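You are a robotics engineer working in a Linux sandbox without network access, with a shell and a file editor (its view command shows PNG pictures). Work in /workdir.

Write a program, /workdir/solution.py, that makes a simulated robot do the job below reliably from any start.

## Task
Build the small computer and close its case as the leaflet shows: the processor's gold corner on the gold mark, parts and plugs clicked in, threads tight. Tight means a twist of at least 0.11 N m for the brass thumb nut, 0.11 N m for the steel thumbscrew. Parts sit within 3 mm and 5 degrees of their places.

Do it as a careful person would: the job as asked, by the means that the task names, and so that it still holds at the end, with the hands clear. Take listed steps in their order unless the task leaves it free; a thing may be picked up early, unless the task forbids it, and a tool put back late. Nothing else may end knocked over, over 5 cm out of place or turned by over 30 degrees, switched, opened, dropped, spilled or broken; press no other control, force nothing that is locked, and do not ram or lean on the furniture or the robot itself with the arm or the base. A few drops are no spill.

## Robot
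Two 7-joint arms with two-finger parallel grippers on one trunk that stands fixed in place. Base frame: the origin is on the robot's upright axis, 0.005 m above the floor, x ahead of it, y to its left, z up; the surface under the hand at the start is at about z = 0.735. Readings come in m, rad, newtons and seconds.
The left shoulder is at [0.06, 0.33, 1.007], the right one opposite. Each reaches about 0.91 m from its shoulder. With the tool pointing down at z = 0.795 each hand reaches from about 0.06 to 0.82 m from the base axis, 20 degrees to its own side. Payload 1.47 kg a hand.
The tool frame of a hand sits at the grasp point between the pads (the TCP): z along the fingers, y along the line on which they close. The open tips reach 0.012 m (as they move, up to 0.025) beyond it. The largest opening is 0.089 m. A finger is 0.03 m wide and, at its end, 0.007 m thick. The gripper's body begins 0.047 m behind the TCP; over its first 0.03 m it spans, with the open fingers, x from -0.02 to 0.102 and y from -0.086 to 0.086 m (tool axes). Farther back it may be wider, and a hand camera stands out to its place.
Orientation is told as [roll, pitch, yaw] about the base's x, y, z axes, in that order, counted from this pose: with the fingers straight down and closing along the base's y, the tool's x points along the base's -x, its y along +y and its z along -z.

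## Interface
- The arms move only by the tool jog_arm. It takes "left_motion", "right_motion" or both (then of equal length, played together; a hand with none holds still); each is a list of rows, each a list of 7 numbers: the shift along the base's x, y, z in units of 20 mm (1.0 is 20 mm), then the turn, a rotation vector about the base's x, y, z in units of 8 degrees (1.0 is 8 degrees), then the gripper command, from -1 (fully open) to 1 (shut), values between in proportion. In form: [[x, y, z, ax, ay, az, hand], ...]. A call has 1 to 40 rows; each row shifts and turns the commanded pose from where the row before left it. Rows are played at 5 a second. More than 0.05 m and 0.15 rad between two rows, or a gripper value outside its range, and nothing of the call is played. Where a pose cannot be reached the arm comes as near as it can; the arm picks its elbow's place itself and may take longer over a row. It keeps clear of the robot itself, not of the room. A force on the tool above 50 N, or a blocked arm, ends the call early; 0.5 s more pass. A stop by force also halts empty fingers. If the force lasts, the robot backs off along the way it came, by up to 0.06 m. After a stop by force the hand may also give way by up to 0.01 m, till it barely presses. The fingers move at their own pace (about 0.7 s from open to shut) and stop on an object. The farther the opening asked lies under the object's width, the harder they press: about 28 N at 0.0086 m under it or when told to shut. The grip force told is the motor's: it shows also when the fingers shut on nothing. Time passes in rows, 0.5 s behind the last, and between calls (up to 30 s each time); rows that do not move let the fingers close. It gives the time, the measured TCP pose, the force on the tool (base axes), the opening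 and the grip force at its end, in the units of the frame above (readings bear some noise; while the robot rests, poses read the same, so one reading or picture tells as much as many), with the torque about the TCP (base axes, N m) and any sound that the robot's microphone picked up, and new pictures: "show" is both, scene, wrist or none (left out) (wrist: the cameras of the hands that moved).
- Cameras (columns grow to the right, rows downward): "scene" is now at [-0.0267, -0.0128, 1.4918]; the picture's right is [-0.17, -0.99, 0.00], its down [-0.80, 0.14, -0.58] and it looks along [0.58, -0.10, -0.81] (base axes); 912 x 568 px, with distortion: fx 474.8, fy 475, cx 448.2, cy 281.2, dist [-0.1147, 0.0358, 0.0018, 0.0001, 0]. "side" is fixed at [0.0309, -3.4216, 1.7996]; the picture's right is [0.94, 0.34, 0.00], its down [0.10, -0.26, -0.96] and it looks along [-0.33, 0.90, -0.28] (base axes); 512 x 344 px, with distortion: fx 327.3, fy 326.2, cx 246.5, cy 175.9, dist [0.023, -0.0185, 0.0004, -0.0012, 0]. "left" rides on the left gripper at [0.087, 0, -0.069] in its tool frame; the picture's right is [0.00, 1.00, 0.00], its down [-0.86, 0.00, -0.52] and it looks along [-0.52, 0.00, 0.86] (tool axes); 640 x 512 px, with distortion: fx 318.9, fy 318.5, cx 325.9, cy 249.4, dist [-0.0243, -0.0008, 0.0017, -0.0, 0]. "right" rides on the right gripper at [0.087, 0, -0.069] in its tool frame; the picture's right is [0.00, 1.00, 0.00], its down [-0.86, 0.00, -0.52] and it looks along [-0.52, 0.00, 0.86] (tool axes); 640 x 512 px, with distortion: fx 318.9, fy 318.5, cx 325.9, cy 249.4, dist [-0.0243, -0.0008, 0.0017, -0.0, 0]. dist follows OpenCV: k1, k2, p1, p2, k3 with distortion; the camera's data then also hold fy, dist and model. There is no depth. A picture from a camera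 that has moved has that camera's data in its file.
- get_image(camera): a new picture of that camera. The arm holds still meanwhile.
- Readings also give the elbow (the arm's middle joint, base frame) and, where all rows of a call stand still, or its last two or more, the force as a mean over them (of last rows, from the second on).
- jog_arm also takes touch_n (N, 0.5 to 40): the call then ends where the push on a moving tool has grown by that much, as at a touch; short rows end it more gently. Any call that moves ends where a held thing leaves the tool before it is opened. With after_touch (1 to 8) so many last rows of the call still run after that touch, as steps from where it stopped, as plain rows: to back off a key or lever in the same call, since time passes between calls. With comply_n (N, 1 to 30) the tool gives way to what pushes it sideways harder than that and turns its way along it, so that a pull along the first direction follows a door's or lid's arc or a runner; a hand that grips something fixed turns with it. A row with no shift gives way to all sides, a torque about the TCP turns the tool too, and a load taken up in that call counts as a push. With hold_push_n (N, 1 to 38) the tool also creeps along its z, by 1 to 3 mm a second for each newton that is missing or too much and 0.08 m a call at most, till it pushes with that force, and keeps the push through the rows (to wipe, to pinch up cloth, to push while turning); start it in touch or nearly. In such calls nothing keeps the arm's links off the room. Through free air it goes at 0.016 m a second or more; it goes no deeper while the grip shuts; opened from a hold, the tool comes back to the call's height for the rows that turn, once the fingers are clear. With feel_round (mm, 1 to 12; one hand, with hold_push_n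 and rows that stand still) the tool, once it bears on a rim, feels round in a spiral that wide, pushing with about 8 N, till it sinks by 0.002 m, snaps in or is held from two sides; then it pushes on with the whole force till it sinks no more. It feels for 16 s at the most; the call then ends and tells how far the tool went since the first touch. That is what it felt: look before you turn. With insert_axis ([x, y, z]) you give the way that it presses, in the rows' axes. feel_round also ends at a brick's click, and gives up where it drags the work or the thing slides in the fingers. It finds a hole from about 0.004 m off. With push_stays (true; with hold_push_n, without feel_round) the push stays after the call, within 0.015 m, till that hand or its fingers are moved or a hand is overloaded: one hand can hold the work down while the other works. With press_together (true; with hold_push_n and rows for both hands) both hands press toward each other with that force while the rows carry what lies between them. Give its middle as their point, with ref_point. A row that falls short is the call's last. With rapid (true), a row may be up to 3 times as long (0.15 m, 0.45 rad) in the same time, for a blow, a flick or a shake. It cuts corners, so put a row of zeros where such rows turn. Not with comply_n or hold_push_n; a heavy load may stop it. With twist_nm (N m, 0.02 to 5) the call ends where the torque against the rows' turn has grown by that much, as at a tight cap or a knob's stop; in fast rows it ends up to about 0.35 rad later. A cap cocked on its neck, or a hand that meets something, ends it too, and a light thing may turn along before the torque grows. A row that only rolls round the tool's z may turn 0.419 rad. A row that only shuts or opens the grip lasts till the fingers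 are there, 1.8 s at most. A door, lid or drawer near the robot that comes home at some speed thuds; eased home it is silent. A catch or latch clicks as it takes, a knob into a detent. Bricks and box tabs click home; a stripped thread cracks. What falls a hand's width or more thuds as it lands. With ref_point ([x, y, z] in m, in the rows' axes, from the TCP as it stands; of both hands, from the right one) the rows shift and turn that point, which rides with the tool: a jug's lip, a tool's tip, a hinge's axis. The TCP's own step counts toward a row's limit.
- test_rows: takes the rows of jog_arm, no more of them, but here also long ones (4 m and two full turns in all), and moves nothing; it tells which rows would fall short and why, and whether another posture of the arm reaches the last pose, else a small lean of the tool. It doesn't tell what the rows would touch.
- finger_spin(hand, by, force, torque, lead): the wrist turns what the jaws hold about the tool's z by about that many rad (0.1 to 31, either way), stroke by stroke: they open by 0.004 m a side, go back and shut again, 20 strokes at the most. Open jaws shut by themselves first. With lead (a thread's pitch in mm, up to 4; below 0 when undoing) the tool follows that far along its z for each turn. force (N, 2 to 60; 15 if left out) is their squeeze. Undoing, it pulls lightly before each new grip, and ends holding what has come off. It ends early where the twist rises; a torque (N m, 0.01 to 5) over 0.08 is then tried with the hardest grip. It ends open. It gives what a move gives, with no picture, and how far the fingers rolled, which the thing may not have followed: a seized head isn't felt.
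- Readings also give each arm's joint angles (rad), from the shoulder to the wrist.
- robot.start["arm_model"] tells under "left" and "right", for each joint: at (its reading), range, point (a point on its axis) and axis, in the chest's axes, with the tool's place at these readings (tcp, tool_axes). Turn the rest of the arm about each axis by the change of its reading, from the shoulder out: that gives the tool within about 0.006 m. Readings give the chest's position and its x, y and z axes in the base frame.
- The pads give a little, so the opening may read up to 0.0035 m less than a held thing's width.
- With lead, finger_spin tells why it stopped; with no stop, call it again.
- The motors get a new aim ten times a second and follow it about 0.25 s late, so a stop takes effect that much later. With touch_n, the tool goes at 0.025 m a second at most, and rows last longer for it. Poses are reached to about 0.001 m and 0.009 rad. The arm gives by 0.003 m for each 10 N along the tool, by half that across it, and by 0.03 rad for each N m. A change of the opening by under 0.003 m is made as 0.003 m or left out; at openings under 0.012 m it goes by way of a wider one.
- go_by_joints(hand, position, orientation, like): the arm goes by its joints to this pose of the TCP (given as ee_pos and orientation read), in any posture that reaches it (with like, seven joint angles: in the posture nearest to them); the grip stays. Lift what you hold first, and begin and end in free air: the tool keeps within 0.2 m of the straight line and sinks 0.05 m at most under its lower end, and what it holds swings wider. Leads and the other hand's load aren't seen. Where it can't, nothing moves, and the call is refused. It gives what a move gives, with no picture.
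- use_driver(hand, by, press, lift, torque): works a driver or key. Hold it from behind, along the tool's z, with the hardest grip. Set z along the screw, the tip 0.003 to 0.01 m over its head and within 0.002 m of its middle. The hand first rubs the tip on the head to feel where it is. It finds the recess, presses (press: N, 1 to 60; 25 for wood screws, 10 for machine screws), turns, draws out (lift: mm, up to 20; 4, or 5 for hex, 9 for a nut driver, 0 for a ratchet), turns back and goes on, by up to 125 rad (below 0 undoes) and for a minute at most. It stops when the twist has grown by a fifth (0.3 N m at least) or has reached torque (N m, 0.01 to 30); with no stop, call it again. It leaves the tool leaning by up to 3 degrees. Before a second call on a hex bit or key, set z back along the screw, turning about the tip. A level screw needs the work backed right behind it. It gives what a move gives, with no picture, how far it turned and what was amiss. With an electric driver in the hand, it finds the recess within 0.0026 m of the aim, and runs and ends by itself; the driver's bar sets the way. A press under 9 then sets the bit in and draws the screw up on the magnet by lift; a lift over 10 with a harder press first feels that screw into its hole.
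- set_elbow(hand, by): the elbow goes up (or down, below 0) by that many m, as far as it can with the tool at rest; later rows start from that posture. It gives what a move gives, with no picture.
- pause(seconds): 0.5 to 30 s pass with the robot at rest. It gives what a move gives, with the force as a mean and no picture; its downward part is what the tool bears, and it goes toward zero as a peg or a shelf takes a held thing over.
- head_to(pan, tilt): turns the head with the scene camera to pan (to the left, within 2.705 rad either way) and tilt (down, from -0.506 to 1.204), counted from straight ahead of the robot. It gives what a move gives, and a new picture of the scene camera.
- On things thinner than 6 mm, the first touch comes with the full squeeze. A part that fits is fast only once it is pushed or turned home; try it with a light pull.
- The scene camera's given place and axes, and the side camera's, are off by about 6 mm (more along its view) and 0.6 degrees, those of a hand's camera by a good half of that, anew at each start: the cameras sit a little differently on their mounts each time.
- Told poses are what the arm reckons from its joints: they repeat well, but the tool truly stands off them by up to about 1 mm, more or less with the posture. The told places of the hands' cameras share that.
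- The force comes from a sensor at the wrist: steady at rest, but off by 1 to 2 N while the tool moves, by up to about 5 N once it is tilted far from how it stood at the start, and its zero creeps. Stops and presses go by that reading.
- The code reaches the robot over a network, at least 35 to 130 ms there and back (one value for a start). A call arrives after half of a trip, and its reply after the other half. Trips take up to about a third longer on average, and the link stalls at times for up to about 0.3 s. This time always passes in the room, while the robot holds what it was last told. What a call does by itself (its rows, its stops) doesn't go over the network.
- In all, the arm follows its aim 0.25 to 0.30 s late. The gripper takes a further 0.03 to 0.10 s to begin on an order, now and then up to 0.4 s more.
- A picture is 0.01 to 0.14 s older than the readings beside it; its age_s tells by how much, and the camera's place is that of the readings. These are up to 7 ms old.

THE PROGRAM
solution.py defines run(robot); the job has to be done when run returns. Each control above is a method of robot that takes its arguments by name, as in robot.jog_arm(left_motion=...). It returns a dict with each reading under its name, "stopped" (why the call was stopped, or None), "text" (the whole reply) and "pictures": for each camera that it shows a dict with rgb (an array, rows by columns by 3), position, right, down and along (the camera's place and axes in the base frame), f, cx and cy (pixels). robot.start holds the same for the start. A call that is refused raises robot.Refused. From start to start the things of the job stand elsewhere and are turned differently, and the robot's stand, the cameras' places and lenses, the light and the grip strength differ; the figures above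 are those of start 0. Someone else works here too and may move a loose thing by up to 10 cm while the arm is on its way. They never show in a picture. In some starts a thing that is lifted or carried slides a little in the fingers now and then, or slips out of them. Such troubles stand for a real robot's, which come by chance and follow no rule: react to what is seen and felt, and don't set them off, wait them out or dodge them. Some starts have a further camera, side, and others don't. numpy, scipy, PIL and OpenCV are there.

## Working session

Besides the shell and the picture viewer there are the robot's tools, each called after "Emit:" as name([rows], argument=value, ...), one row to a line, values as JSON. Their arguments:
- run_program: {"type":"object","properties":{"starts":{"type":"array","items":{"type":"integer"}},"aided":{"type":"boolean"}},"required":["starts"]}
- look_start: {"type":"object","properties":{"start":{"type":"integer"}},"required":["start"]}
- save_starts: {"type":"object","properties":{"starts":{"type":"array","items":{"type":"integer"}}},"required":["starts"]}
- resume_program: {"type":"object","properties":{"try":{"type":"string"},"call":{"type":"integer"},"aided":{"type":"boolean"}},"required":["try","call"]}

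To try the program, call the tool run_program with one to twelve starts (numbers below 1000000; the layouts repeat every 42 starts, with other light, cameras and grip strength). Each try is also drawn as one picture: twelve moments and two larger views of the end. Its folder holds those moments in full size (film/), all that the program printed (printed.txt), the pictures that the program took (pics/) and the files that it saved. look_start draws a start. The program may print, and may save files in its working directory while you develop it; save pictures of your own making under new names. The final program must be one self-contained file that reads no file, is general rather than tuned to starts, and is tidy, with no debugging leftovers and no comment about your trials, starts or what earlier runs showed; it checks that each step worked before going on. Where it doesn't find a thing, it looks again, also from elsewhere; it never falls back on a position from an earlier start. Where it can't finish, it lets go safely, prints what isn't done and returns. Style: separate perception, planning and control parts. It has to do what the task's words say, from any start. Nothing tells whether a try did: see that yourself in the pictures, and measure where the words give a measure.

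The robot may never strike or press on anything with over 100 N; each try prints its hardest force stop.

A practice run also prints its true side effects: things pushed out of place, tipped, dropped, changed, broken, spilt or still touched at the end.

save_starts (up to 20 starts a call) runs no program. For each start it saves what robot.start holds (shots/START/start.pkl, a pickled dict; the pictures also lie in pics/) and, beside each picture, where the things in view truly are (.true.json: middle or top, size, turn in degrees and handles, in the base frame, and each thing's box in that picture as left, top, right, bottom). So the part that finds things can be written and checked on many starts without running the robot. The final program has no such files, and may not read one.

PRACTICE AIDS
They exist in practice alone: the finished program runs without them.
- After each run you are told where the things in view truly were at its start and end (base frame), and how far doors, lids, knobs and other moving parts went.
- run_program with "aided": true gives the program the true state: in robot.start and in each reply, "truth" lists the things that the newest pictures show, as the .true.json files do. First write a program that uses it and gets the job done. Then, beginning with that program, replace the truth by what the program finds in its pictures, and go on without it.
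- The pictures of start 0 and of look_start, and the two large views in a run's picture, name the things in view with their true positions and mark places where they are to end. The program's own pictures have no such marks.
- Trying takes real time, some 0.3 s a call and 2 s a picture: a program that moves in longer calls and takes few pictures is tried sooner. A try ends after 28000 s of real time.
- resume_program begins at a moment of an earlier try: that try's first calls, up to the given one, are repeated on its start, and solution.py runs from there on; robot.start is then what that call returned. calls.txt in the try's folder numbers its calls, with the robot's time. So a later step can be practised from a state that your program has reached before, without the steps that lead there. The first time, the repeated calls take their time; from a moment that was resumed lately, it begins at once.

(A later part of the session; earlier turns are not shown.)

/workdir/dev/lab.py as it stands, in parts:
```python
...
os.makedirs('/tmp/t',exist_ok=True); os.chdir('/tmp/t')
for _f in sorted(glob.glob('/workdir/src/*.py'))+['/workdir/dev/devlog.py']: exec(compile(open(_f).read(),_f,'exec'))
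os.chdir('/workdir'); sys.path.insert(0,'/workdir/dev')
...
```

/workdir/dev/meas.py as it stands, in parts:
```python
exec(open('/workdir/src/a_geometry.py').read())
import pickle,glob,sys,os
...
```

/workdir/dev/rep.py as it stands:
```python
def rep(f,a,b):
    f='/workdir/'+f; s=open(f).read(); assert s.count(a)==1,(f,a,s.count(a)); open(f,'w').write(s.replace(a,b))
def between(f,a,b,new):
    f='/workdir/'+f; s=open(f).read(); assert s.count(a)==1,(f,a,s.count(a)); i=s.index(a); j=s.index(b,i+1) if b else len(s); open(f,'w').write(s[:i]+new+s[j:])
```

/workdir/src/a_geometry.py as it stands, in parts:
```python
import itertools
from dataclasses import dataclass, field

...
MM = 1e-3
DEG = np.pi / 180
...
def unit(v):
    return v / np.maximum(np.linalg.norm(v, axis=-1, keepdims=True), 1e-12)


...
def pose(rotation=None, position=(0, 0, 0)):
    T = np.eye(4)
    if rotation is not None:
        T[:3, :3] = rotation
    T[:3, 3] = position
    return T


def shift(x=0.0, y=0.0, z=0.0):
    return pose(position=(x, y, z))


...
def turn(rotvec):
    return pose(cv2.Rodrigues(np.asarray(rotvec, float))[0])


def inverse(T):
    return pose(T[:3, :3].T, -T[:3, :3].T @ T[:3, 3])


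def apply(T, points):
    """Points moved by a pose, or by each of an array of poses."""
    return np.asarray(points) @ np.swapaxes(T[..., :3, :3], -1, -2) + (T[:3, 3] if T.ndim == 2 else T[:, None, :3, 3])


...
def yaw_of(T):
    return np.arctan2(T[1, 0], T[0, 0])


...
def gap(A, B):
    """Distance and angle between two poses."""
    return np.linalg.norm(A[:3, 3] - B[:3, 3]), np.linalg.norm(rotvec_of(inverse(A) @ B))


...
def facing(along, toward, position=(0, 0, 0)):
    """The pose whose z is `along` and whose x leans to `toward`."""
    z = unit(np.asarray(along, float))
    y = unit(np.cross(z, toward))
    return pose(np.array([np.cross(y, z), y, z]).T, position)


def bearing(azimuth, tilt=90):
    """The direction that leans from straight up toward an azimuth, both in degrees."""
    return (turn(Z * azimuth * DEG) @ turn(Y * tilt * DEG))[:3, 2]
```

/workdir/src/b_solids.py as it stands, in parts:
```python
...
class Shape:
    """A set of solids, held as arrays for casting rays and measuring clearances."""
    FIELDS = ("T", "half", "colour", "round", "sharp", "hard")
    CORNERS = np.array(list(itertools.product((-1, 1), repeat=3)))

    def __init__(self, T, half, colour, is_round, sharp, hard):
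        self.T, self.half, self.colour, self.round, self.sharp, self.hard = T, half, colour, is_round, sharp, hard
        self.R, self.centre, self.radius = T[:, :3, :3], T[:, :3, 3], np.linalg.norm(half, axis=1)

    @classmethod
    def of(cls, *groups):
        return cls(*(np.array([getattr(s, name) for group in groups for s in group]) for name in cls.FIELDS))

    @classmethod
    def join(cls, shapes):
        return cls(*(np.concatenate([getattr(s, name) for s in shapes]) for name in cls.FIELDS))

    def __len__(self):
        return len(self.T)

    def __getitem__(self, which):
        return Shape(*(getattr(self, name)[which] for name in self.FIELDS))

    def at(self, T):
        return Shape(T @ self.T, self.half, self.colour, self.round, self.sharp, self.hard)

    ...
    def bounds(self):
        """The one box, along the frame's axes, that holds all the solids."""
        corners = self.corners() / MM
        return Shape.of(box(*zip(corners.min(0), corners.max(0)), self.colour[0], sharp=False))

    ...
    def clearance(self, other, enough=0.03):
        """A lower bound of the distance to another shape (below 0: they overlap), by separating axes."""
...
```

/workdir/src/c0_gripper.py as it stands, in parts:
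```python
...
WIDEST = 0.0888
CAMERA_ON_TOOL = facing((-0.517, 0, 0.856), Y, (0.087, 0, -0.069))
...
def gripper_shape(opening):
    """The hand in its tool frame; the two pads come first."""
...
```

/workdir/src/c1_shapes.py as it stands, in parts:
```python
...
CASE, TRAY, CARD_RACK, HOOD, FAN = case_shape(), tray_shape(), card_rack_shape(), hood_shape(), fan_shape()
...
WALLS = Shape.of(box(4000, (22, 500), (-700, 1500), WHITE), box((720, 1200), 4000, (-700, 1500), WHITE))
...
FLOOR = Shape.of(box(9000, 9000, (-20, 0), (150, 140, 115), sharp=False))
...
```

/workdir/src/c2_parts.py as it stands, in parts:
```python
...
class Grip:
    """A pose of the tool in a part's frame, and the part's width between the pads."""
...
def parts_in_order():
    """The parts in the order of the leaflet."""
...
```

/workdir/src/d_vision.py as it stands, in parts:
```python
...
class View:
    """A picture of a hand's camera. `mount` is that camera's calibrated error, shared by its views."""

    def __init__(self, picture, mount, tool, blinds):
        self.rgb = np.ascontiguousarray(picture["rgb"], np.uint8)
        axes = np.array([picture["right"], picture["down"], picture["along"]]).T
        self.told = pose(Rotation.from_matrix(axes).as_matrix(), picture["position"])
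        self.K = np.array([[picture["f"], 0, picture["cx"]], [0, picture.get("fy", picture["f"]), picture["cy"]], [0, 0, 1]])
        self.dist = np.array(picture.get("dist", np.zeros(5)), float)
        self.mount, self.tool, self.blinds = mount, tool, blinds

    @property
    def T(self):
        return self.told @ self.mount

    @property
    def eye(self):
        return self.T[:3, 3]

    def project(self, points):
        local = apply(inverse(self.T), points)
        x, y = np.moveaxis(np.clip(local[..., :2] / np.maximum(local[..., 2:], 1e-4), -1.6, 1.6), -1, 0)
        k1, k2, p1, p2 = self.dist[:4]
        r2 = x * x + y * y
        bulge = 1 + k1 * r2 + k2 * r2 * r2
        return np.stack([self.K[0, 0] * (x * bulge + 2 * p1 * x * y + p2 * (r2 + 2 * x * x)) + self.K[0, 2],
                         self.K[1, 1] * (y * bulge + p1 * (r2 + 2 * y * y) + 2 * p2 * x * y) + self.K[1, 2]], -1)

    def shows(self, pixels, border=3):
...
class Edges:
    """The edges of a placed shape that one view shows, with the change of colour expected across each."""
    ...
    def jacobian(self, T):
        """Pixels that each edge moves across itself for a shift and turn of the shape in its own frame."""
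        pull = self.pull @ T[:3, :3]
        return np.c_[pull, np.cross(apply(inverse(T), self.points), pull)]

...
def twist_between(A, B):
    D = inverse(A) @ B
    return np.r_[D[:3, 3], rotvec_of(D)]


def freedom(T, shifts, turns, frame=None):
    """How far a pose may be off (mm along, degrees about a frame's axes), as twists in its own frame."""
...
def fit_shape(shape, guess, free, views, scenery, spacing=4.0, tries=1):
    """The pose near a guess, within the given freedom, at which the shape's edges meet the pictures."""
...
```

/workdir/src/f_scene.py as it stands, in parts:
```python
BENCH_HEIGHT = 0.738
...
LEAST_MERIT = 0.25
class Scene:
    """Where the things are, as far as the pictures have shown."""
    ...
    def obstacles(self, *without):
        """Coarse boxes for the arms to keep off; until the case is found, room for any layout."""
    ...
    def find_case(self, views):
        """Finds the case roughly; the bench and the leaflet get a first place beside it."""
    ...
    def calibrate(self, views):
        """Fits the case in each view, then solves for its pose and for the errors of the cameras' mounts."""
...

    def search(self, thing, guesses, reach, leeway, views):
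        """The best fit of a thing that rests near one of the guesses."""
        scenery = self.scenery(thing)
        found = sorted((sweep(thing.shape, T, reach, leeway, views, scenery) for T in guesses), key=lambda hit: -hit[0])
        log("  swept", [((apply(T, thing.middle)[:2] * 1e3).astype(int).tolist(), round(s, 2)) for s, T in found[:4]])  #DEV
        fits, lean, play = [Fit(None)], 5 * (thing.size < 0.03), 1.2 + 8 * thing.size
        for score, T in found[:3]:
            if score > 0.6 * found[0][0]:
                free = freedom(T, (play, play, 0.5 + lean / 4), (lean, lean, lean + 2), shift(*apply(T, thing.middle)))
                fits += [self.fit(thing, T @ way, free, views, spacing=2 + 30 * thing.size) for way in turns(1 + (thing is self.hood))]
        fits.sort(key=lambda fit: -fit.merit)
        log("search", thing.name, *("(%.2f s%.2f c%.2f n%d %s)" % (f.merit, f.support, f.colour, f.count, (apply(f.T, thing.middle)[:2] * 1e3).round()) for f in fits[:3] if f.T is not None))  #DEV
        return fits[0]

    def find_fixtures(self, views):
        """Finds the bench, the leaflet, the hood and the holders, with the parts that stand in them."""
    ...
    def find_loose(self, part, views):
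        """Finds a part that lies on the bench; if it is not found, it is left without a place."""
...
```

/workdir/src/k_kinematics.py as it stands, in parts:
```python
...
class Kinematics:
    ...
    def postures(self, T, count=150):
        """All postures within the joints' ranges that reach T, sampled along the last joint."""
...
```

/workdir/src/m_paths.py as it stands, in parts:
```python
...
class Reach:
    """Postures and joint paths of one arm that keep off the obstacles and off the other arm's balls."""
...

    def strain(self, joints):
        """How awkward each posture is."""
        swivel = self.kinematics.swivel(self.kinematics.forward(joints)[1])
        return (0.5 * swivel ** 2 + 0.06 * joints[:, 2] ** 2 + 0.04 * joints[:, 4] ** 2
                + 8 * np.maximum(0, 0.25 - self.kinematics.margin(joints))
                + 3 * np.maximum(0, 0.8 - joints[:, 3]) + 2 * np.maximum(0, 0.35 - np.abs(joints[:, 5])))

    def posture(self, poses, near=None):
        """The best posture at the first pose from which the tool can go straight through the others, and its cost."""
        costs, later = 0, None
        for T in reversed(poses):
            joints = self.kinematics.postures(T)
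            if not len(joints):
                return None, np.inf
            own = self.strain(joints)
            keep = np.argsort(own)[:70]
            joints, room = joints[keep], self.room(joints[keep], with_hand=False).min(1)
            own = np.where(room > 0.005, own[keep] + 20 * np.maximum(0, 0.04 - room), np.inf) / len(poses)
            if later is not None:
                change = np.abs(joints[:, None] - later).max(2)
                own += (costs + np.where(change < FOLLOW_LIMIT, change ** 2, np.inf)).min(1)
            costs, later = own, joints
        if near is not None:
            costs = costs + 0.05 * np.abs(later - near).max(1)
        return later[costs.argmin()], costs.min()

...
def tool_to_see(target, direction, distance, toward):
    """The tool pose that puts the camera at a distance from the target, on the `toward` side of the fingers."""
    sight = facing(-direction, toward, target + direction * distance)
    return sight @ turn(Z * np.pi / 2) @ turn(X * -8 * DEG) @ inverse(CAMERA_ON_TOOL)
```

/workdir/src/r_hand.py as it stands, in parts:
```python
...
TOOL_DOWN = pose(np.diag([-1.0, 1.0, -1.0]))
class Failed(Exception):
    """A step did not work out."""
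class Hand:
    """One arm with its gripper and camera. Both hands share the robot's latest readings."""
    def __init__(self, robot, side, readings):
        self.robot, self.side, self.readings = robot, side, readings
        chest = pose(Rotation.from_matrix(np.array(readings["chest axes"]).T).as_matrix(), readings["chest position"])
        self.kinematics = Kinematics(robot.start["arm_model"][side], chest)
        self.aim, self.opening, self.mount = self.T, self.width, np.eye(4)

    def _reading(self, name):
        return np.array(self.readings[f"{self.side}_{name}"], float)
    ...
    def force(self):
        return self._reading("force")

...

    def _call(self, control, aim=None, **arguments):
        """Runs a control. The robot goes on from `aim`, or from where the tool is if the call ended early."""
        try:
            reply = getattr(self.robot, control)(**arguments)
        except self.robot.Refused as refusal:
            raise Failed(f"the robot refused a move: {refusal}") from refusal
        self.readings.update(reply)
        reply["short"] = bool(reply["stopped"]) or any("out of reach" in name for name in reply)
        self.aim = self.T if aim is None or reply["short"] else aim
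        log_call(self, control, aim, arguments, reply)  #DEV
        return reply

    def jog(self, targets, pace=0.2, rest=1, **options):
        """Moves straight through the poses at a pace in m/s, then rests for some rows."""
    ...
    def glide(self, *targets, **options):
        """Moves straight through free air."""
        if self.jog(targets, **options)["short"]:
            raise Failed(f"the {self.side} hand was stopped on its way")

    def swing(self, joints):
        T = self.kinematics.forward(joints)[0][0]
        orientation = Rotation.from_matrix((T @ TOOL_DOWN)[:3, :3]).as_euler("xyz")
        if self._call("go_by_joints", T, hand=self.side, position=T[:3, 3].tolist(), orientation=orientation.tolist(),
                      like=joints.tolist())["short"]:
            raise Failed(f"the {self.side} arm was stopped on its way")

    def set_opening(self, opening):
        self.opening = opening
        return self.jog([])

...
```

View /tmp/m.png

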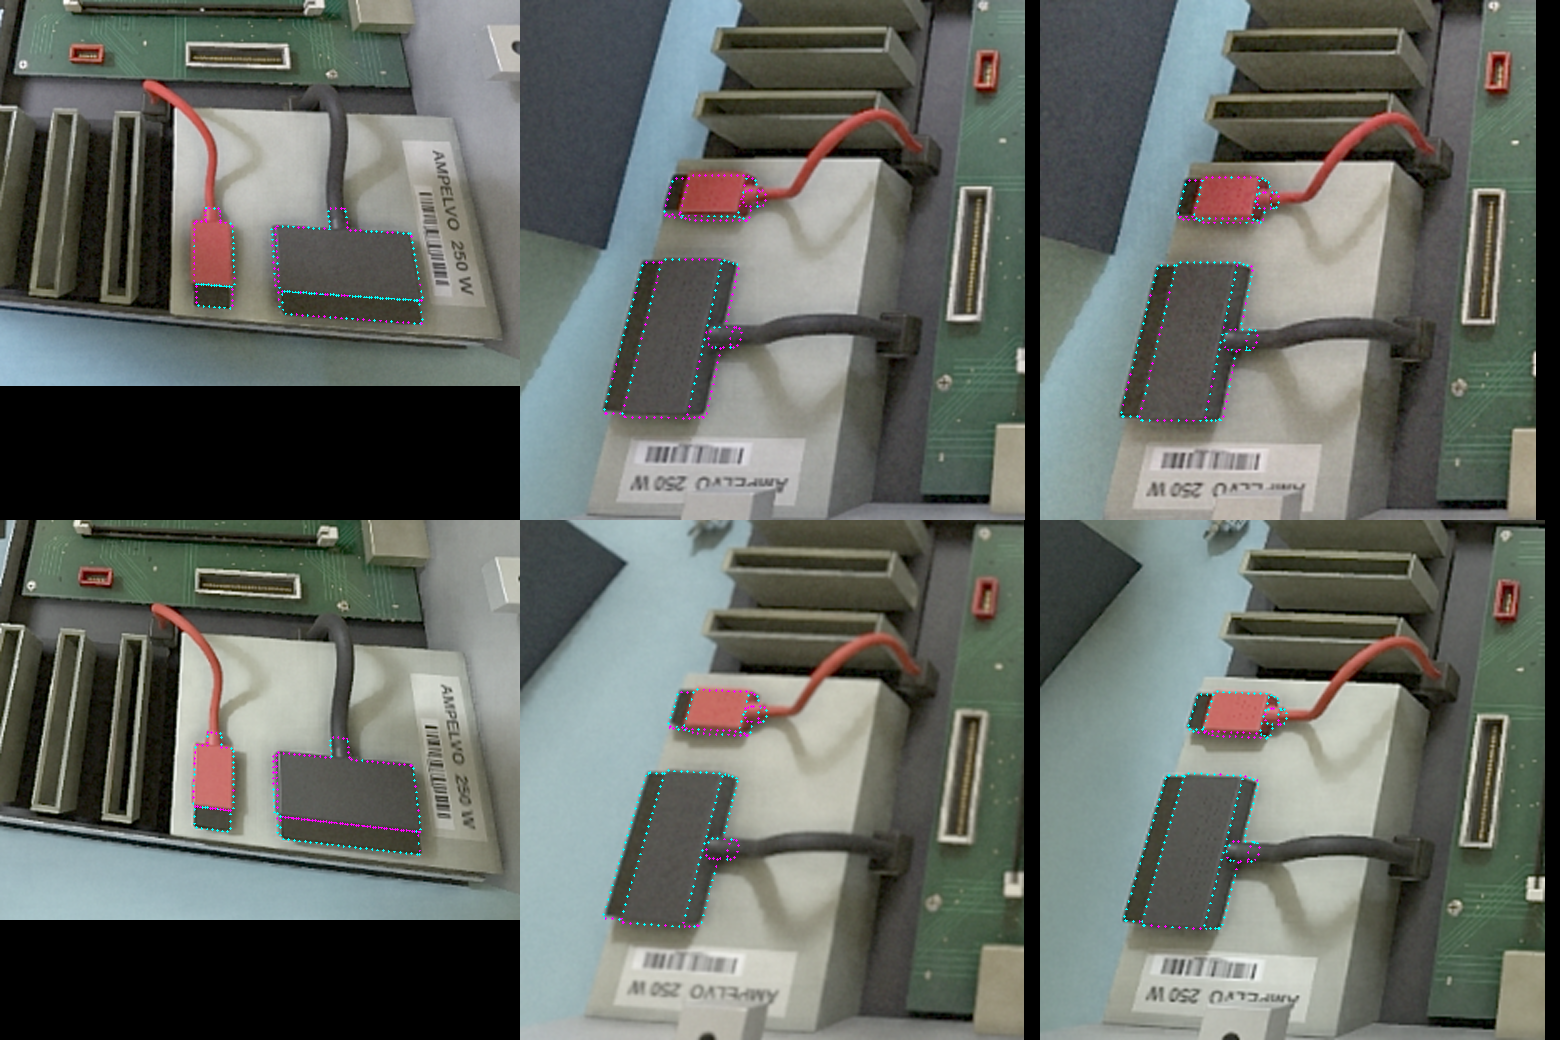

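```bash
cd /workdir && cat > src/n_grasps.py <<'E'
APPROACH = 0.055
HOVER = 0.008
HAND_OVER_COST = 3.0


@dataclass(eq=False)
class Stance:
    """How a hand stands to a part, and the opening that leaves its fingers room there."""
    hand: "Hand"
    grip: Grip
    twin: np.ndarray
    opening: float
    cost: float

    def tool(self, part_pose):
        return part_pose @ self.twin @ self.grip.T


def cheapest(stances):
    return min((stance for stance in stances if np.isfinite(stance.cost)), key=lambda stance: stance.cost, default=None)


def finger_room(poses, width, scenery):
    """The opening for a grip that passes through some tool poses, and a cost that grows as the room shrinks."""
    scenery = scenery[np.linalg.norm(scenery.centre - poses[0][:3, 3], axis=1) < scenery.radius + 0.3]

    def free(opening, nudge=np.eye(4)):
        return Shape.join([gripper_shape(min(opening, WIDEST)).at(nudge @ T) for T in poses]).clearance(scenery, 0.002) > 0.2 * MM

    slacks = list(itertools.takewhile(lambda slack: free(width + slack), np.array((0, 5, 8, 12, 18, 26)) * MM))
    if len(slacks) < 2:
        return WIDEST, np.inf
    sideways = unit(np.cross(poses[0][:3, 1], Z))
    blocked = sum(not free(width + slacks[-1] / 2, shift(*sideways * step * MM)) for step in (-4, -1.5, 1.5, 4))
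    return min(width + max(4 * MM, 0.7 * slacks[-1]), WIDEST), 0.15 * (6 - len(slacks)) ** 2 + 0.5 * blocked ** 2


class Planner:
    """Chooses grips, viewpoints and routes for the hands as they stand in the scene."""

    def __init__(self, scene, hands):
        self.scene, self.hands = scene, hands
        self.parked = {hand: Reach(hand.kinematics, scene.obstacles()).posture([self.parking(hand)])[0] for hand in hands}

    @staticmethod
    def parking(hand):
        return facing(-Z, X, (0.4, 0.34 if hand.side == "left" else -0.43, 1.13))

    def partner(self, hand):
        return self.hands[hand is self.hands[0]]

    def reach(self, hand, partner_joints=None):
        partner = self.partner(hand)
        balls = Reach(partner.kinematics, None, load=partner.load).balls(partner.joints if partner_joints is None else partner_joints)
        return Reach(hand.kinematics, self.scene.obstacles(hand.part, partner.part), balls, hand.load)

    def route(self, hand, poses):
        """Postures that lead to above the first pose, in a posture that suits them all; None if there are none."""
        reach = self.reach(hand)
        joints, cost = reach.posture([reach.above(poses[0]), *poses], hand.joints)
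        return reach.route(hand.joints, joints) if np.isfinite(cost) else None

    def stances(self, part, part_pose, hand, grip, way_out):
        """A stance for each twin of a part at a pose; `way_out` gives the tool's pose before or after."""
        scenery = Shape.join([self.scene.scenery(part), WALLS.at(self.scene.bench.T)])
        reach = self.reach(hand, self.parked[self.partner(hand)])
        for twin in part.twins:
            T = part_pose @ twin @ grip.T
            opening, cost = finger_room([T, way_out(T, 0.02), way_out(T, APPROACH)], grip.width, scenery) if T[2, 2] < -0.3 else (0, np.inf)
            if np.isfinite(cost):
                yield Stance(hand, grip, twin, opening, cost + reach.posture([reach.above(way_out(T, APPROACH)), T])[1])

    def seating(self, part, hand, grip):
        """The best stance for setting a part into its seat with a grip."""
        return cheapest(self.stances(part, self.scene.case.T @ part.seat, hand, grip, lambda T, by: shift(z=by) @ T))

    def takings(self, part, giver, grip, costs):
        """The stances in which the other hand can take a part from a grip, with the costs from there on."""
        taker, opened = self.partner(giver), gripper_shape(min(grip.width + 0.012, WIDEST))
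        holding = Shape.join([gripper_shape(grip.width), opened, opened.at(shift(z=-0.025))]).at(grip.T)
        for new, twin in itertools.product((*part.grips, *part.spare_grips), part.twins):
            T, opening = twin @ new.T, min(new.width + 0.018, WIDEST)
            if np.isfinite(costs[taker, new]) and T[:3, 2] @ grip.T[:3, 2] < 0.3:
                taking = Shape.join([gripper_shape(new.width), gripper_shape(opening), gripper_shape(opening).at(shift(z=-0.025))])
                room = taking.at(T).clearance(holding, 0.005)
                if room > 0.8 * MM:
                    yield Stance(taker, new, twin, opening, HAND_OVER_COST + new.cost + costs[taker, new] - 50 * room)

    def costs_to_seat(self, part):
        """For each hand and grip, the cost of getting the part seated from there, by hand-overs if need be."""
        costs = {}
        for hand, grip in itertools.product(self.hands, (*part.grips, *part.spare_grips)):
            seating = self.seating(part, hand, grip) if grip in part.grips else None
            costs[hand, grip] = seating.cost if seating else np.inf
        for _ in range(2 if part.spare_grips else 0):
            costs = {key: min([cost, *(stance.cost for stance in self.takings(part, *key, costs))]) for key, cost in costs.items()}
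        return costs

    def picking(self, part, costs):
        """The stance in which to pick a part up."""
        stances = [stance for (hand, grip), cost in costs.items() if np.isfinite(cost)
                   for stance in self.stances(part, part.T, hand, grip, lambda T, by: T @ shift(z=-by))]
        for stance in stances:
            stance.cost += stance.grip.cost + costs[stance.hand, stance.grip] + 3 * abs(stance.tool(part.T)[2, 1])
        return cheapest(stances)

    def meeting(self, giver, taking):
        """The pose at which a part is best handed over, and its cost."""
        given, taken = giver.grip.T, taking.tool(np.eye(4))
        across = unit(given[:3, 2] - taken[:3, 2])
        spread = facing(across, given[:3, 2] + taken[:3, 2] + 0.01 * given[:3, 0], giver.part.middle)
        toward_taker = -Y if giver.side == "left" else Y
        alone, best = self.reach(giver, self.parked[taking.hand]), (None, np.inf)
        alone.other_balls = None
        rolls = (0, -35, 35) if given[:3, 2] @ taken[:3, 2] > -0.9 else (0, -90, 90, 180)
        for (y, surcharge), yaw, roll in itertools.product(((0.2, 0), (0.08, 0.3)), (0, -35, 35), rolls):
            T = shift(*apply(self.scene.case.T, (-0.05, y, 0.06))) @ turn(Z * yaw * DEG) @ turn(Y * roll * DEG) \
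                @ facing(toward_taker, -Z) @ inverse(spread)
            T = max((alone.above(T @ tool) @ inverse(tool) for tool in (given, taken)), key=lambda raised: raised[2, 3])
            joints, cost = alone.posture([T @ given, T @ given @ shift(z=-APPROACH)], giver.joints)
            if cost + surcharge < best[1]:
                places, radii = alone.balls(joints)
                arm = len(giver.kinematics.ball_radii)
                beside = Reach(taking.hand.kinematics, alone.obstacles, (places[:, :arm], radii[:arm]))
                cost += surcharge + 4 * (T[2, 3] - self.scene.level) + beside.posture([T @ taken @ shift(z=-2 * APPROACH), T @ taken])[1]
                best = min(best, (T, cost), key=lambda option: option[1])
        return best

    def viewpoint(self, hand, target, sights):
        """The first tool pose that the hand can get to, of those that see a target as (direction, distance, towards)."""
        partner = self.partner(hand)
        raised = Reach(partner.kinematics, self.scene.obstacles()).posture([shift(z=0.07) @ partner.aim], partner.joints, 20)[0]
        reach = self.reach(hand, None if raised is None or not partner.part else np.array([partner.joints, raised]))
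        for direction, distance, towards in sights:
            poses = [T for T in (tool_to_see(target, direction, distance, toward) for toward in towards) if reach.hand_room(T) > 0.022]
            costs = [reach.posture([T], hand.joints)[1] for T in poses]
            if min(costs, default=np.inf) < 2.5:
                yield poses[np.argmin(costs)]

    def watching(self, holder):
        """Tool poses from which the other hand's camera best tells where a held part is."""
        part, hand = holder.part, self.partner(holder)
        foot = part.T @ shift(z=part.depth / 2)
        scenery = Shape.join([self.scene.scenery(part), gripper_shape(holder.width).at(holder.T)])
        target, nearest = apply(part.T, part.middle * (1, 1, 0.5)), 0.19 + part.size

        def information(camera):
            edges = Edges(View.imagined(camera), part.placed, scenery, 3 + 30 * part.size)
            J = edges.jacobian(foot) * np.repeat((MM, DEG), 3) * edges.weight[:, None]
            return J.T @ J

        def doubt(direction):
            variances = np.diag(np.linalg.inv(known + information(facing(-direction, Z, target + direction * nearest))))
            return variances @ (1, 1, 0.3, 0.1, 0.1, 0)

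        known = information(holder.T @ CAMERA_ON_TOOL) + np.eye(6)
        directions = [bearing(azimuth, tilt) for azimuth in range(0, 360, 30) for tilt in (40, 58)]
        sights = sorted(((value * (nearest + further) ** 2, tuple(direction), nearest + further)
                         for direction, value in zip(directions, map(doubt, directions)) for further in (0, 0.04, 0.09)))
        return self.viewpoint(hand, target, [(np.array(direction), distance, [-Z + side * unit(np.cross(Z, direction)) for side in (0, -1, 1, -9, 9)])
                                             for _, direction, distance in sights])
E
python3 - <<'E'
import sys; sys.path.insert(0,'/workdir/dev')
from rep import *
f='src/m_paths.py'
rep(f,'''    def strain(self''','''    def hand_room(self, T):
        """The clearance of the hand and its load at a tool pose, or at each of an array of them."""
        return (self.obstacles.distance(apply(T, self.hand_balls[:, :3])) - self.hand_balls[:, 3]).min(-1)

    def above(self, T):
        """The tool pose, raised until the hand and its load are clear of the obstacles."""
        poses = np.array([shift(z=height) @ T for height in np.arange(0, 0.25, 0.01)])
        room = self.hand_room(poses)
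        return poses[np.argmax(room > min(0.02, room.max() - 0.003))]

    def strain(self''')
rep(f,"def posture(self, poses, near=None):","def posture(self, poses, near=None, pull=0.05):")
rep(f,"costs + 0.05 * np.abs","costs + pull * np.abs")
f='src/d_vision.py'
rep(f,'''    @property
    def T(self):''','''    @classmethod
    def imagined(cls, T):
        """A blank view from a camera pose, for telling what would be in sight."""
        blank = dict(zip(("right", "down", "along", "position"), T[:3].T), rgb=np.zeros((512, 640, 3), np.uint8), f=320, cx=320, cy=256)
        return cls(blank, np.eye(4), FLOOR[:0])

    @property
    def T(self):''')
rep(f,"picture, mount, tool, blinds","picture, mount, blinds")
rep(f,"self.mount, self.tool, self.blinds = mount, tool, blinds","self.mount, self.blinds = mount, blinds")
f='src/r_hand.py'
rep(f,'''self.T, self.width, np.eye(4)
''','''self.T, self.width, np.eye(4)
        self.part = self.grip = None
''')
rep(f,'''    def _call(self''','''    @property
    def load(self):
        """The box round the held part, in the tool's frame."""
        return self.part.bounds.at(inverse(self.grip.T)) if self.part else None

    @property
    def placed(self):
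        return gripper_shape(self.width + bool(self.part) * MM).at(self.T)

    def _call(self''')
rep(f,'''        log_call(''','''        if self.part:
            self.part.T = self.T @ inverse(self.grip.T)
        log_call(''')
between(f,'    def set_opening',None,'''    def settle(self, T, pace=0.1):
        """Moves to a pose and takes up the error that is left."""
        self.glide(T, pace=pace)
        for _ in range(3):
            distance, angle = gap(self.T, T)
            if distance < 0.3 * MM and angle < 0.2 * DEG:
                break
            self.glide(T @ inverse(self.T) @ self.aim)

    def touch(self, step, force, pace):
        """Goes on by a step, up to a touch; tells whether there was one."""
        return self.jog([shift(*step) @ self.aim], pace, touch_n=force)["short"]

    def press(self, force, seconds, **options):
        """Presses straight down."""
        reply = self.jog([], rest=round(5 * seconds), hold_push_n=force, insert_axis=[0, 0, -1], **options)
        self.aim = self.T
        return reply

    def spin(self, angle, **options):
        reply = self._call("finger_spin", hand=self.side, by=angle, **options)
        self.opening = self.width
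        return reply

    def set_opening(self, opening):
        if abs(opening - self.opening) > MM:
            self.opening = opening
            self.jog([])

    def let_go(self, opening):
        self.part = None
        self.set_opening(opening)

    def look(self, partner):
        picture = self.robot.get_image(camera=self.side)["pictures"][self.side]
        view = View(picture, self.mount, Shape.join([self.placed, partner.placed]))
        save_view(view, self)  #DEV
        return view
''')
f='src/f_scene.py'
rep(f,'''    def search(self''','''    def anchored(self, view, *without):
        """The view, moved so that the case lies where it should: that takes out the error of the arm."""
        fit = fit_shape(CASE, self.case.T, freedom(self.case.T, 1.2, 0.15), [view], self.scenery(self.case), 5)
        log("    anchor", round(fit.support, 2), fit.count, tw(self.case.T, fit.T))  #DEV
        if fit.support < 0.3 or fit.count < 80:
            return None
        moved_view = copy.copy(view)
        moved_view.told = self.case.T @ inverse(fit.T) @ view.told
        return moved_view

    def follow(self, part, views, shifts, turns, frame=None):
        """Fits a part near where it is thought to be, or further off if it is not there; tells whether it was seen."""
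        frame = shift(*apply(part.T, part.middle)) if frame is None else frame
        near, far = (self.fit(part, part.T, freedom(part.T, shifts, turns, frame) * scale, views, tries, 2.5 + 30 * part.size)
                     for scale, tries in ((1, 1), (4, 3)))
        fit = far if far.support > near.support + 0.05 else near
        log("    follow", part.name, "near %.2f far %.2f c %.2f n %d" % (near.support, far.support, fit.colour, fit.count), "moved", tw(frame, fit.T @ inverse(part.T) @ frame))  #DEV
        note_fit(self, part, fit, views)  #DEV
        if fit.merit > LEAST_MERIT:
            part.T = fit.T
        return fit.merit > LEAST_MERIT

    def search(self''')
rep('src/a_geometry.py',"import itertools\nfrom dataclasses import dataclass, field","import copy\nimport itertools\nfrom dataclasses import dataclass")
E
cat > src/s_skills.py <<'E'
class Builder:
    """The skills of the two hands. Each one checks its result and raises Failed if that is amiss."""

    def __init__(self, robot):
        readings = dict(robot.start)
        self.hands = [Hand(robot, side, readings) for side in ("left", "right")]
        self.scene = Scene(parts_in_order())
        self.planner = Planner(self.scene, self.hands)

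    def look(self, hand):
        return hand.look(self.planner.partner(hand))

    def rise(self, hand):
        """Lifts a hand straight up until it is clear of everything."""
        clear = self.planner.reach(hand).above(hand.aim)
        if gap(clear, hand.aim)[0] > 0:
            hand.glide(clear, rest=0)

    def go(self, hand, *poses):
        """Brings a hand to the first pose from above, in a posture that suits the later ones too."""
        self.rise(hand)
        route, partner = self.planner.route(hand, poses), self.planner.partner(hand)
        if route is None and not partner.part and not self.is_parked(partner):
            self.park(partner)
            route = self.planner.route(hand, poses)
        if route is None:
            raise Failed(f"the {hand.side} arm has no free way")
        for joints in route:
            hand.swing(joints)
        if gap(hand.aim, poses[0])[0] > 0.003:
            hand.glide(poses[0])

    def is_parked(self, hand):
        return gap(hand.T, self.planner.parking(hand))[0] < 0.03

    def park(self, hand):
        if not self.is_parked(hand):
            self.rise(hand)
            for joints in self.planner.route(hand, [self.planner.parking(hand)]) or ():
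                hand.swing(joints)

    def view_from(self, hand, poses):
        """A view from the first of some tool poses that the hand gets to, in a list that is empty if it gets to none."""
        for T in itertools.islice(poses, 4):
            try:
                self.go(hand, T)
            except Failed as failure:
                log("  view_from:", failure)  #DEV
                continue
            return [self.look(hand)]
        return []

    def view_from_above(self, hand, target, distance):
        sights = [(bearing(180, tilt), distance + further, [bearing(side)])
                  for further in (0, 0.06) for tilt in (0, 15, 30) for side in (0, -50, 50)]
        return self.view_from(hand, self.planner.viewpoint(hand, target, sights))

    def view_bench(self, hand, distance=0.45):
        """Views of the hand's half of the bench."""
        self.park(self.planner.partner(hand))
        self.rise(hand)
        hand.set_opening(0)
        inner, outer = (0.1, 0.4) if hand.side == "left" else (-0.16, -0.42)
        return [view for x, y in ((-0.17, outer), (0.14, outer), (0.19, inner), (-0.17, inner))
                for view in self.view_from_above(hand, apply(self.scene.case.T, (x, y, 0)), distance)]

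    def view_case(self, hand):
        """Views of the case from all sides."""
        yaw, side, views = yaw_of(self.scene.case.T) / DEG, 1 if hand.side == "left" else -1, []
        for azimuth, tilt, toward in ((180, 30, 60), (90, 30, 0), (0, 15, 0), (-90, 15, -90), (150, 30, -135)):
            sights = [(bearing(yaw + side * azimuth, tilt * share), distance, [bearing(yaw + side * toward * share)])
                      for share in (1, 0.6) for distance in (0.27, 0.31, 0.35, 0.39)]
            views += self.view_from(hand, self.planner.viewpoint(hand, apply(self.scene.case.T, (0, 0.02, 0.02)), sights))
        return views

    def survey(self):
        """Finds the case, calibrates both cameras on it and finds everything else."""
        left, scene = self.hands[0], self.scene
        self.park(self.hands[1])
        left.set_opening(0)
        if not any(scene.find_case(self.view_from_above(left, np.array((x, y, BENCH_HEIGHT)), 0.45))
                   for x, y in ((0.52, 0.05), (0.6, -0.05), (0.42, 0), (0.55, 0.15))):
            raise Failed("the case was not found")
        bench_views, case_views = [], []
        for hand in self.hands:
            bench_views += self.view_bench(hand)
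            case_views += self.view_case(hand)
        if not scene.calibrate(case_views + bench_views):
            raise Failed("the cameras could not be calibrated")
        views = bench_views + case_views
        if not scene.find_fixtures(views):
            views += [view for hand in self.hands for view in self.view_bench(hand, 0.55)]
            if not scene.find_fixtures(views):
                raise Failed("the hood or a holder was not found")
        for part in sorted(scene.parts, key=lambda part: -np.prod(part.bounds.half)):
            if part.T is None:
                scene.find_loose(part, views)

    def search(self, part):
        """Looks for a part that is not where it was thought to be: round that place, then all over the bench."""
        raise Failed("not found")

    def grasp(self, stance, part):
        """Goes in along the fingers, shuts them and checks that they hold the part."""
        hand, T = stance.hand, stance.tool(part.T)
        hand.settle(T @ shift(z=-0.022))
        if hand.touch(T[:3, 2] * 0.022, 6, 0.02) and gap(hand.T, T)[0] > 0.003:
            hand.glide(hand.aim @ shift(z=-0.03))
            raise Failed("the fingers met something")
        hand.set_opening(0)
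        if not -0.004 < hand.width - stance.grip.width < 0.0015:
            hand.set_opening(stance.opening)
            hand.glide(hand.aim @ shift(z=-0.03))
            raise Failed("the fingers missed it")
        hand.part, hand.grip = part, Grip(inverse(part.T @ stance.twin) @ hand.T, stance.grip.width)

    def pick(self, part, costs):
        """Picks a part up after a close look; tells the stance that it was taken in."""
        for _ in range(4):
            stance, planned = self.planner.picking(part, costs), part.T
            if stance is None:
                raise Failed("the fingers have no room to take it")
            hand, T = stance.hand, stance.tool(part.T)
            log("  pick", hand.side, (*part.grips, *part.spare_grips).index(stance.grip), "cost %.2f open %.1f" % (stance.cost, stance.opening * 1e3), pp(T))  #DEV
            self.rise(hand)
            hand.set_opening(stance.opening)
            self.go(hand, T @ shift(z=-APPROACH), T)
            if not self.scene.follow(part, [self.look(hand)], (1.5, 1.5, 0.5), (0.5, 0.5, 1.5)):
                self.search(part)
            elif np.all(np.less(gap(planned, part.T), (0.004, 0.15))):
                self.grasp(stance, part)
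                hand.glide(shift(z=0.03) @ hand.aim, pace=0.05)
                return stance
        raise Failed("it could not be told where it lies")

    def see_held(self, hand, views):
        """Finds how the part sits in the fingers."""
        if not self.scene.follow(hand.part, views, (1, 0.6, 1), (0.7, 2, 0.7), hand.T @ shift(z=0.015)):
            raise Failed("it is not in the fingers")
        hand.grip = Grip(inverse(hand.part.T) @ hand.T, hand.grip.width)

    def hand_over(self, giver, costs):
        """Passes the held part to the other hand; tells the stance that it was taken in."""
        part, taker = giver.part, self.planner.partner(giver)
        self.see_held(giver, [self.look(giver)])
        takings = sorted(self.planner.takings(part, giver, giver.grip, costs), key=lambda taking: taking.cost)[:6]
        meetings = [(*self.planner.meeting(giver, taking), taking) for taking in takings]
        meeting, cost, taking = min(meetings, key=lambda option: option[1] + option[2].cost, default=(None, np.inf, None))
        if not np.isfinite(cost):
            raise Failed("the other hand cannot take it over")
        log("  hand over", (*part.grips, *part.spare_grips).index(taking.grip), "cost %.2f + %.2f" % (taking.cost, cost), pp(meeting @ giver.grip.T), pp(taking.tool(meeting)))  #DEV
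        self.go(giver, meeting @ giver.grip.T, meeting @ giver.grip.T @ shift(z=-APPROACH))
        self.rise(taker)
        taker.set_opening(taking.opening)
        self.go(taker, taking.tool(part.T) @ shift(z=-2 * APPROACH))
        taker.glide(taking.tool(part.T) @ shift(z=-0.035))
        if not self.scene.follow(part, [self.look(taker)], 1.2, 1.5):
            raise Failed("it was not seen between the hands")
        self.grasp(taking, part)
        giver.let_go(min(giver.grip.width + 0.012, WIDEST))
        giver.glide(giver.aim @ shift(z=-2 * APPROACH))
        return taking

    def line_up(self, hand, seat, height):
        """Brings the held part over its seat, as both cameras see it."""
        part, watcher = hand.part, self.planner.partner(hand)
        self.rise(watcher)
        watcher.set_opening(0)
        watched = self.view_from(watcher, self.planner.watching(hand))
        for _ in range(3):
            self.see_held(hand, [view for view in map(self.scene.anchored, [self.look(hand), *watched]) if view])
            error = twist_between(seat, part.T)
            log("  over seat", tw(seat, part.T))  #DEV
            if np.hypot(*error[:2]) < 0.003 and np.linalg.norm(error[3:5]) < 3 * DEG:
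                break
            hand.glide(shift(z=part.depth + HOVER) @ seat @ hand.grip.T)
            watched = [self.look(watcher)]
        hand.settle(shift(z=height) @ seat @ hand.grip.T)

    def put_in(self, hand):
        """Sets the held part into its seat and fastens it there."""
        part = hand.part
        stance = self.planner.seating(part, hand, hand.grip)
        if stance is None:
            raise Failed("the fingers have no room at its seat")
        seat = self.scene.case.T @ part.seat @ stance.twin
        log("  seat", "cost %.2f open %.1f" % (stance.cost, stance.opening * 1e3), pp(seat @ hand.grip.T))  #DEV
        self.go(hand, shift(z=part.depth + HOVER) @ seat @ hand.grip.T, seat @ hand.grip.T)
        self.line_up(hand, seat, part.depth + 0.002)
        hand.touch(-Z * (part.depth + 0.005), 3, 0.006)
        log("  touched", tw(seat, part.T))  #DEV
        if part.pitch:
            hand.press(4, 1)
            log("  pressed", tw(seat, part.T))  #DEV
            for _ in range(4):
                reply = hand.spin(31, lead=part.pitch, torque=0.16)
                log("  spun", tw(seat, part.T), reply["text"])  #DEV
        else:
            reply = hand.press(part.push, 2)
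            log("  pressed", tw(seat, part.T))  #DEV
            hand.press(1, 1)
        hand.let_go(stance.opening)
        hand.glide(shift(z=0.04) @ hand.aim)
        self.scene.follow(part, [view for view in (self.scene.anchored(self.look(each)) for each in self.hands) if view], 1.2, 1.5)
        log("  RESULT", part.name, tw(seat, part.T))  #DEV

    def install(self, part):
        costs = self.planner.costs_to_seat(part)
        stance = self.pick(part, costs)
        while stance.grip not in part.grips or not self.planner.seating(part, stance.hand, stance.hand.grip):
            stance = self.hand_over(stance.hand, costs)
        self.put_in(stance.hand)
E
cat > dev/devlog.py <<'E'
import pickle, time, traceback, os
cv2.setNumThreads(1)
LOG=open('log.txt','w')
np.set_printoptions(precision=2,suppress=True,linewidth=200,legacy='1.25')
def log(*a): print(*a,file=LOG,flush=True)
NCALL=[0]; TAG=['survey']
PLAIN=('time','stopped','text','pictures','short','truth','chest position','chest axes','head pan, tilt')
def pp(T): return np.r_[T[:3,3]*1e3,Rotation.from_matrix(T[:3,:3]).as_euler('xyz',degrees=True)].round(1)
def tw(A,B): return (twist_between(A,B)*np.repeat((1e3,1/DEG),3)).round(2)
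def log_call(hand,control,aim,arguments,reply):
    NCALL[0]+=1
    extra={k:v for k,v in reply.items() if k not in PLAIN and not k.startswith(('left_','right_')) and 'joints allow' not in k}
    opts={k:v for k,v in arguments.items() if k not in('hand','position','orientation','like','insert_axis') and 'motion' not in k}
    log('      #%d t=%.1f'%(NCALL[0],reply['time']),hand.side[0].upper(),control[:3],opts or '','p',(hand.T[:3,3]*1e3).round(1),'err',None if aim is None else ((hand.T-aim)[:3,3]*1e3).round(1),'F',hand.force.round(1),'w %.1f'%(hand.width*1e3),reply['stopped'] or '',extra or '')
def save_view(v,hand):
    NCALL[0]+=1; v.n=NCALL[0]
    pickle.dump(dict(rgb=v.rgb,told=v.told,K=v.K,dist=v.dist,tool=hand.T,width=hand.width,side=hand.side,q=hand.joints,tag=TAG[0],blinds=[getattr(v.blinds,n) for n in Shape.FIELDS]),open('v_%03d_%s_%s.pkl'%(NCALL[0],hand.side,TAG[0]),'wb'))
def note_fit(scene,part,fit,views):
    if views: pickle.dump(dict(part=part.name,guess=part.T,T=fit.T,views=[(v.n,v.T) for v in views],things=[t.T for t in scene.things]),open('f_%03d_%s.pkl'%(NCALL[0],TAG[0]),'wb'))
E
cat > dev/exp.py <<'E'
ONLY=[]
def run(robot):
    B=Builder(robot)
    B.survey()
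    pickle.dump(({h.side:h.mount for h in B.hands},B.scene.case.T),open('cal.pkl','wb')); pickle.dump([t.T for t in B.scene.things],open('found.pkl','wb'))
    log('survey cpu',time.process_time())
    for part in B.scene.parts:
        if ONLY and not any(o in part.name for o in ONLY): continue
        TAG[0]=part.name.replace(' ','-'); log('PART',part.name,'cpu %.0f'%time.process_time())
        try: B.install(part)
        except Exception as e:
            log('FAILED',part.name,e if isinstance(e,Failed) else traceback.format_exc()); print('FAILED',part.name,e)
            if any(h.part for h in B.hands): return
E
cat > dev/fake.py <<'E'
class Fake:
    """kinematic stand-in"""
    class Refused(Exception): pass
    def __init__(s,i):
        s.start=pickle.load(open(f'/workdir/shots/{i}/start.pkl','rb')); s.d=dict(s.start,stopped=None); s.d.pop('arm_model'); s.H={k:Hand(s,k,s.d) for k in('left','right')}
    def go_by_joints(s,hand,position,orientation,like): s.d.update({hand+'_ee_pos':position,hand+'_orientation':orientation,hand+'_joint angles':like}); s.d['time']+=2.5; return dict(s.d)
    def jog_arm(s,**k):
        for side,h in s.H.items():
            T=h.T
            for r in k.get(side+'_motion',[]):
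                T=pose((turn(np.array(r[3:6])*8*DEG)@T)[:3,:3],T[:3,3]+np.array(r[:3])*.02); s.d[side+'_width']=max((1-r[6])*WIDEST/2,s.w if 'touch' in s.last else 0); s.d['time']+=.2
            if side+'_motion' in k:
                Q=h.kinematics.postures(T); q=Q[np.abs(Q-h.joints).max(1).argmin()]
                s.go_by_joints(side,T[:3,3],Rotation.from_matrix((T@TOOL_DOWN)[:3,:3]).as_euler('xyz'),q); s.d['time']-=2
        s.last=str(k.keys()); return dict(s.d)
    last=''; w=0
    def finger_spin(s,**k): return dict(s.d,text='')
    def get_image(s,camera): return s.d
def dry(i,run,only=()):
    global save_view
    save_view=lambda *a:None
    R=Fake(i); B=Builder(R); S=B.scene; F=pickle.load(open(f'/workdir/runs/{run}/found.pkl','rb'))
    def fc(v): S.case.T=F[0]; S.bench.T=F[1]; S.leaflet.T=F[0]@shift(.18,.33); return True
    def ff(v):
        log('views',len(v))
        for t,T in zip(S.things,F): t.T=T
        return True
    S.find_case=fc; S.calibrate=lambda v:True; S.find_fixtures=ff; S.find_loose=lambda *a:None; S.follow=lambda *a,**k:True; S.anchored=lambda v,*a:v
    g=B.grasp
    def grasp(st,p,*a): R.w=st.grip.width; return g(st,p,*a)
    B.grasp=grasp
    B.survey()
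    for p in S.parts:
        t=time.time(); log('PART',p.name)
        try:
            if not only or any(o in p.name for o in only): B.install(p)
        except Exception as e: log('FAILED',p.name,e if isinstance(e,Failed) else traceback.format_exc())
        for h in B.hands: h.part=None
        p.T=S.case.T@p.seat; p.seated=True; log('  cpu %.1f'%(time.time()-t))
    log('calls',NCALL[0],'time',R.d['time'])
E
cat > dev/t_dry.py <<'E'
exec(open('/workdir/dev/lab.py').read()); exec(open('/workdir/dev/fake.py').read())
RUNS={int(r.split('start')[1].split('/')[0]):r.split('/')[1] for r in sorted(glob.glob('runs/*/found.pkl'))}
for i in [int(a) for a in sys.argv[1:] if a.isdigit()]: print('== start',i); dry(i,RUNS[i],[a for a in sys.argv[1:] if not a.isdigit()])
E
ls shots | tr '\n' ' '; export OMP_NUM_THREADS=1 OPENBLAS_NUM_THREADS=1; python3 dev/t_dry.py 0 > /tmp/a.out 2>&1; grep -vE "^      #|over seat|touched|pressed|spun|RESULT" /tmp/a.out | cut -c1-170
```

```text
0 1 10 11 2 3 4 5 6 7 8 9 == start 0
  view_from: the right arm has no free way
views 18
PART processor
FAILED processor the fingers have no room to take it
  cpu 0.0
PART cooler
  pick left 1 cost 0.08 open 76.2 [462.8 260.6 779.3 180.    0.  -11.9]
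  seat cost 0.01 open 76.2 [ 560.7   -7.2  806.1 -180.    -0.   -13.7]
  view_from: the right arm has no free way
  view_from: the right arm has no free way
  cpu 4.7
PART rear thumb nut
  pick right 2 cost 3.02 open 26.2 [ 367.3  152.1  762.5 -180.    -0.5   62.4]
  hand over 0 cost 2.96 + 0.78 [559.3 131.8 897.7 180.   41.3 -55. ] [534.3 167.6 914.5 138.7   0.   35. ]
  seat cost 0.02 open 36.2 [ 603.4  -17.6  828.6 -180.     0.   -43.7]
  view_from: the right arm has no free way
  view_from: the right arm has no free way
  view_from: the right arm has no free way
  cpu 14.8
PART front thumb nut
  pick left 3 cost 3.09 open 26.2 [736.3 142.3 762.6 179.9   0.3 136.5]
  hand over 0 cost 3.00 + 0.62 [539.7 159.8 837.7 180.  -41.3 -55. ] [ 564.8  124.1  854.5 -138.6    0.    35. ]
  seat cost 0.05 open 36.2 [ 517.9    3.3  828.6 -180.    -0.    46.3]
  view_from: the left arm has no free way
  view_from: the left arm has no free way
  view_from: the left arm has no free way
  view_from: the left arm has no free way
  cpu 13.3
PART clock cell
  pick left 1 cost 0.06 open 21.4 [401.4  21.9 774.8 180.   -0.   76.4]
  seat cost 0.03 open 21.4 [ 486.4   34.6  786.9 -180.     0.  -103.7]
  view_from: the right arm has no free way
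  view_from: the right arm has no free way
  cpu 4.6
PART heat sink
  pick left 0 cost 0.35 open 50.2 [609.1 466.3 767.5 174.   -5.5  43.3]
  seat cost 0.02 open 50.2 [ 523.3   80.2  784.  -180.    -0.   -13.7]
  view_from: the right arm has no free way
  cpu 3.0
PART left memory module
  pick left 1 cost 0.65 open 25.0 [ 738.4  350.3  781.4 -180.    -0.   -22.4]
  seat cost 0.68 open 15.2 [ 548.4  -57.7  794.6 -180.    -0.   -13.7]
  cpu 1.1
PART right memory module
  pick left 1 cost 1.39 open 25.0 [ 752.9  385.4  781.4 -180.    -0.   -22.4]
  seat cost 1.43 open 12.4 [ 542.7  -81.   794.6 -180.    -0.   -13.7]
  view_from: the right arm has no free way
  cpu 1.6
PART sound card
  pick left 1 cost 0.05 open 19.8 [ 704.1  272.4  810.1 -180.    -0.   -22.4]
  seat cost 0.11 open 19.8 [ 635.4   33.3  823.3 -180.    -0.   -13.7]
  view_from: the right arm has no free way
  cpu 1.9
PART network card
  pick left 1 cost 0.05 open 19.8 [ 721.7  315.   810.1 -180.    -0.   -22.4]
  seat cost 0.10 open 19.8 [ 644.8   72.2  823.3 -180.    -0.   -13.7]
  view_from: the right arm has no free way
  view_from: the right arm has no free way
  cpu 1.7
PART case fan
FAILED case fan the fingers have no room to take it
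  cpu 0.0
PART data plug
FAILED data plug the fingers have no room to take it
  cpu 0.0
PART power plug
FAILED power plug the fingers have no room to take it
  cpu 0.0
PART rear disk
  pick left 0 cost 0.05 open 25.2 [ 476.1  398.1  841.6 -180.     0.  -108. ]
FAILED rear disk the left arm has no free way
  cpu 1.9
PART middle disk
  pick left 1 cost 0.19 open 25.2 [514.1 385.8 841.6 180.   -0.   72. ]
FAILED middle disk the left arm has no free way
  cpu 1.9
PART front disk
  pick left 0 cost 0.19 open 25.2 [552.2 373.5 841.6 180.   -0.   72. ]
FAILED front disk the left arm has no free way
  cpu 1.8
PART hood
  pick right 0 cost 0.14 open 35.6 [ 526.5 -424.2  887.5  180.    -0.    -1.8]
  seat cost 0.15 open 35.6 [541.2 -57.5 892.4 180.   -0.   76.3]
  cpu 2.7
PART left thumbscrew
  pick left 3 cost 3.68 open 36.2 [360.2  35.2 763.1 180.    1.9 169.2]
  hand over 0 cost 3.16 + 0.92 [ 549.5  166.7  930.4 -180.   -45.   -90. ] [549.5 123.5 946.7 153.4 -37.8 129.2]
  seat cost 0.74 open 36.2 [ 670.8   -7.2  891.9 -180.     0.   -43.7]
FAILED left thumbscrew the right arm has no free way
  cpu 7.5
PART right thumbscrew
  pick left 2 cost 3.43 open 36.2 [ 430.9  168.7  760.8 -180.     1.1  103.1]
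  hand over 0 cost 2.94 + 0.93 [ 549.5  166.7  930.4 -180.    45.    90. ] [ 549.5  123.5  946.7  153.4   37.8 -129.2]
  seat cost 0.04 open 36.2 [ 633.2 -161.7  891.9  180.    -0.    76.3]
  view_from: the left arm has no free way
  cpu 10.0
calls 308 time 504.19999999999305
```

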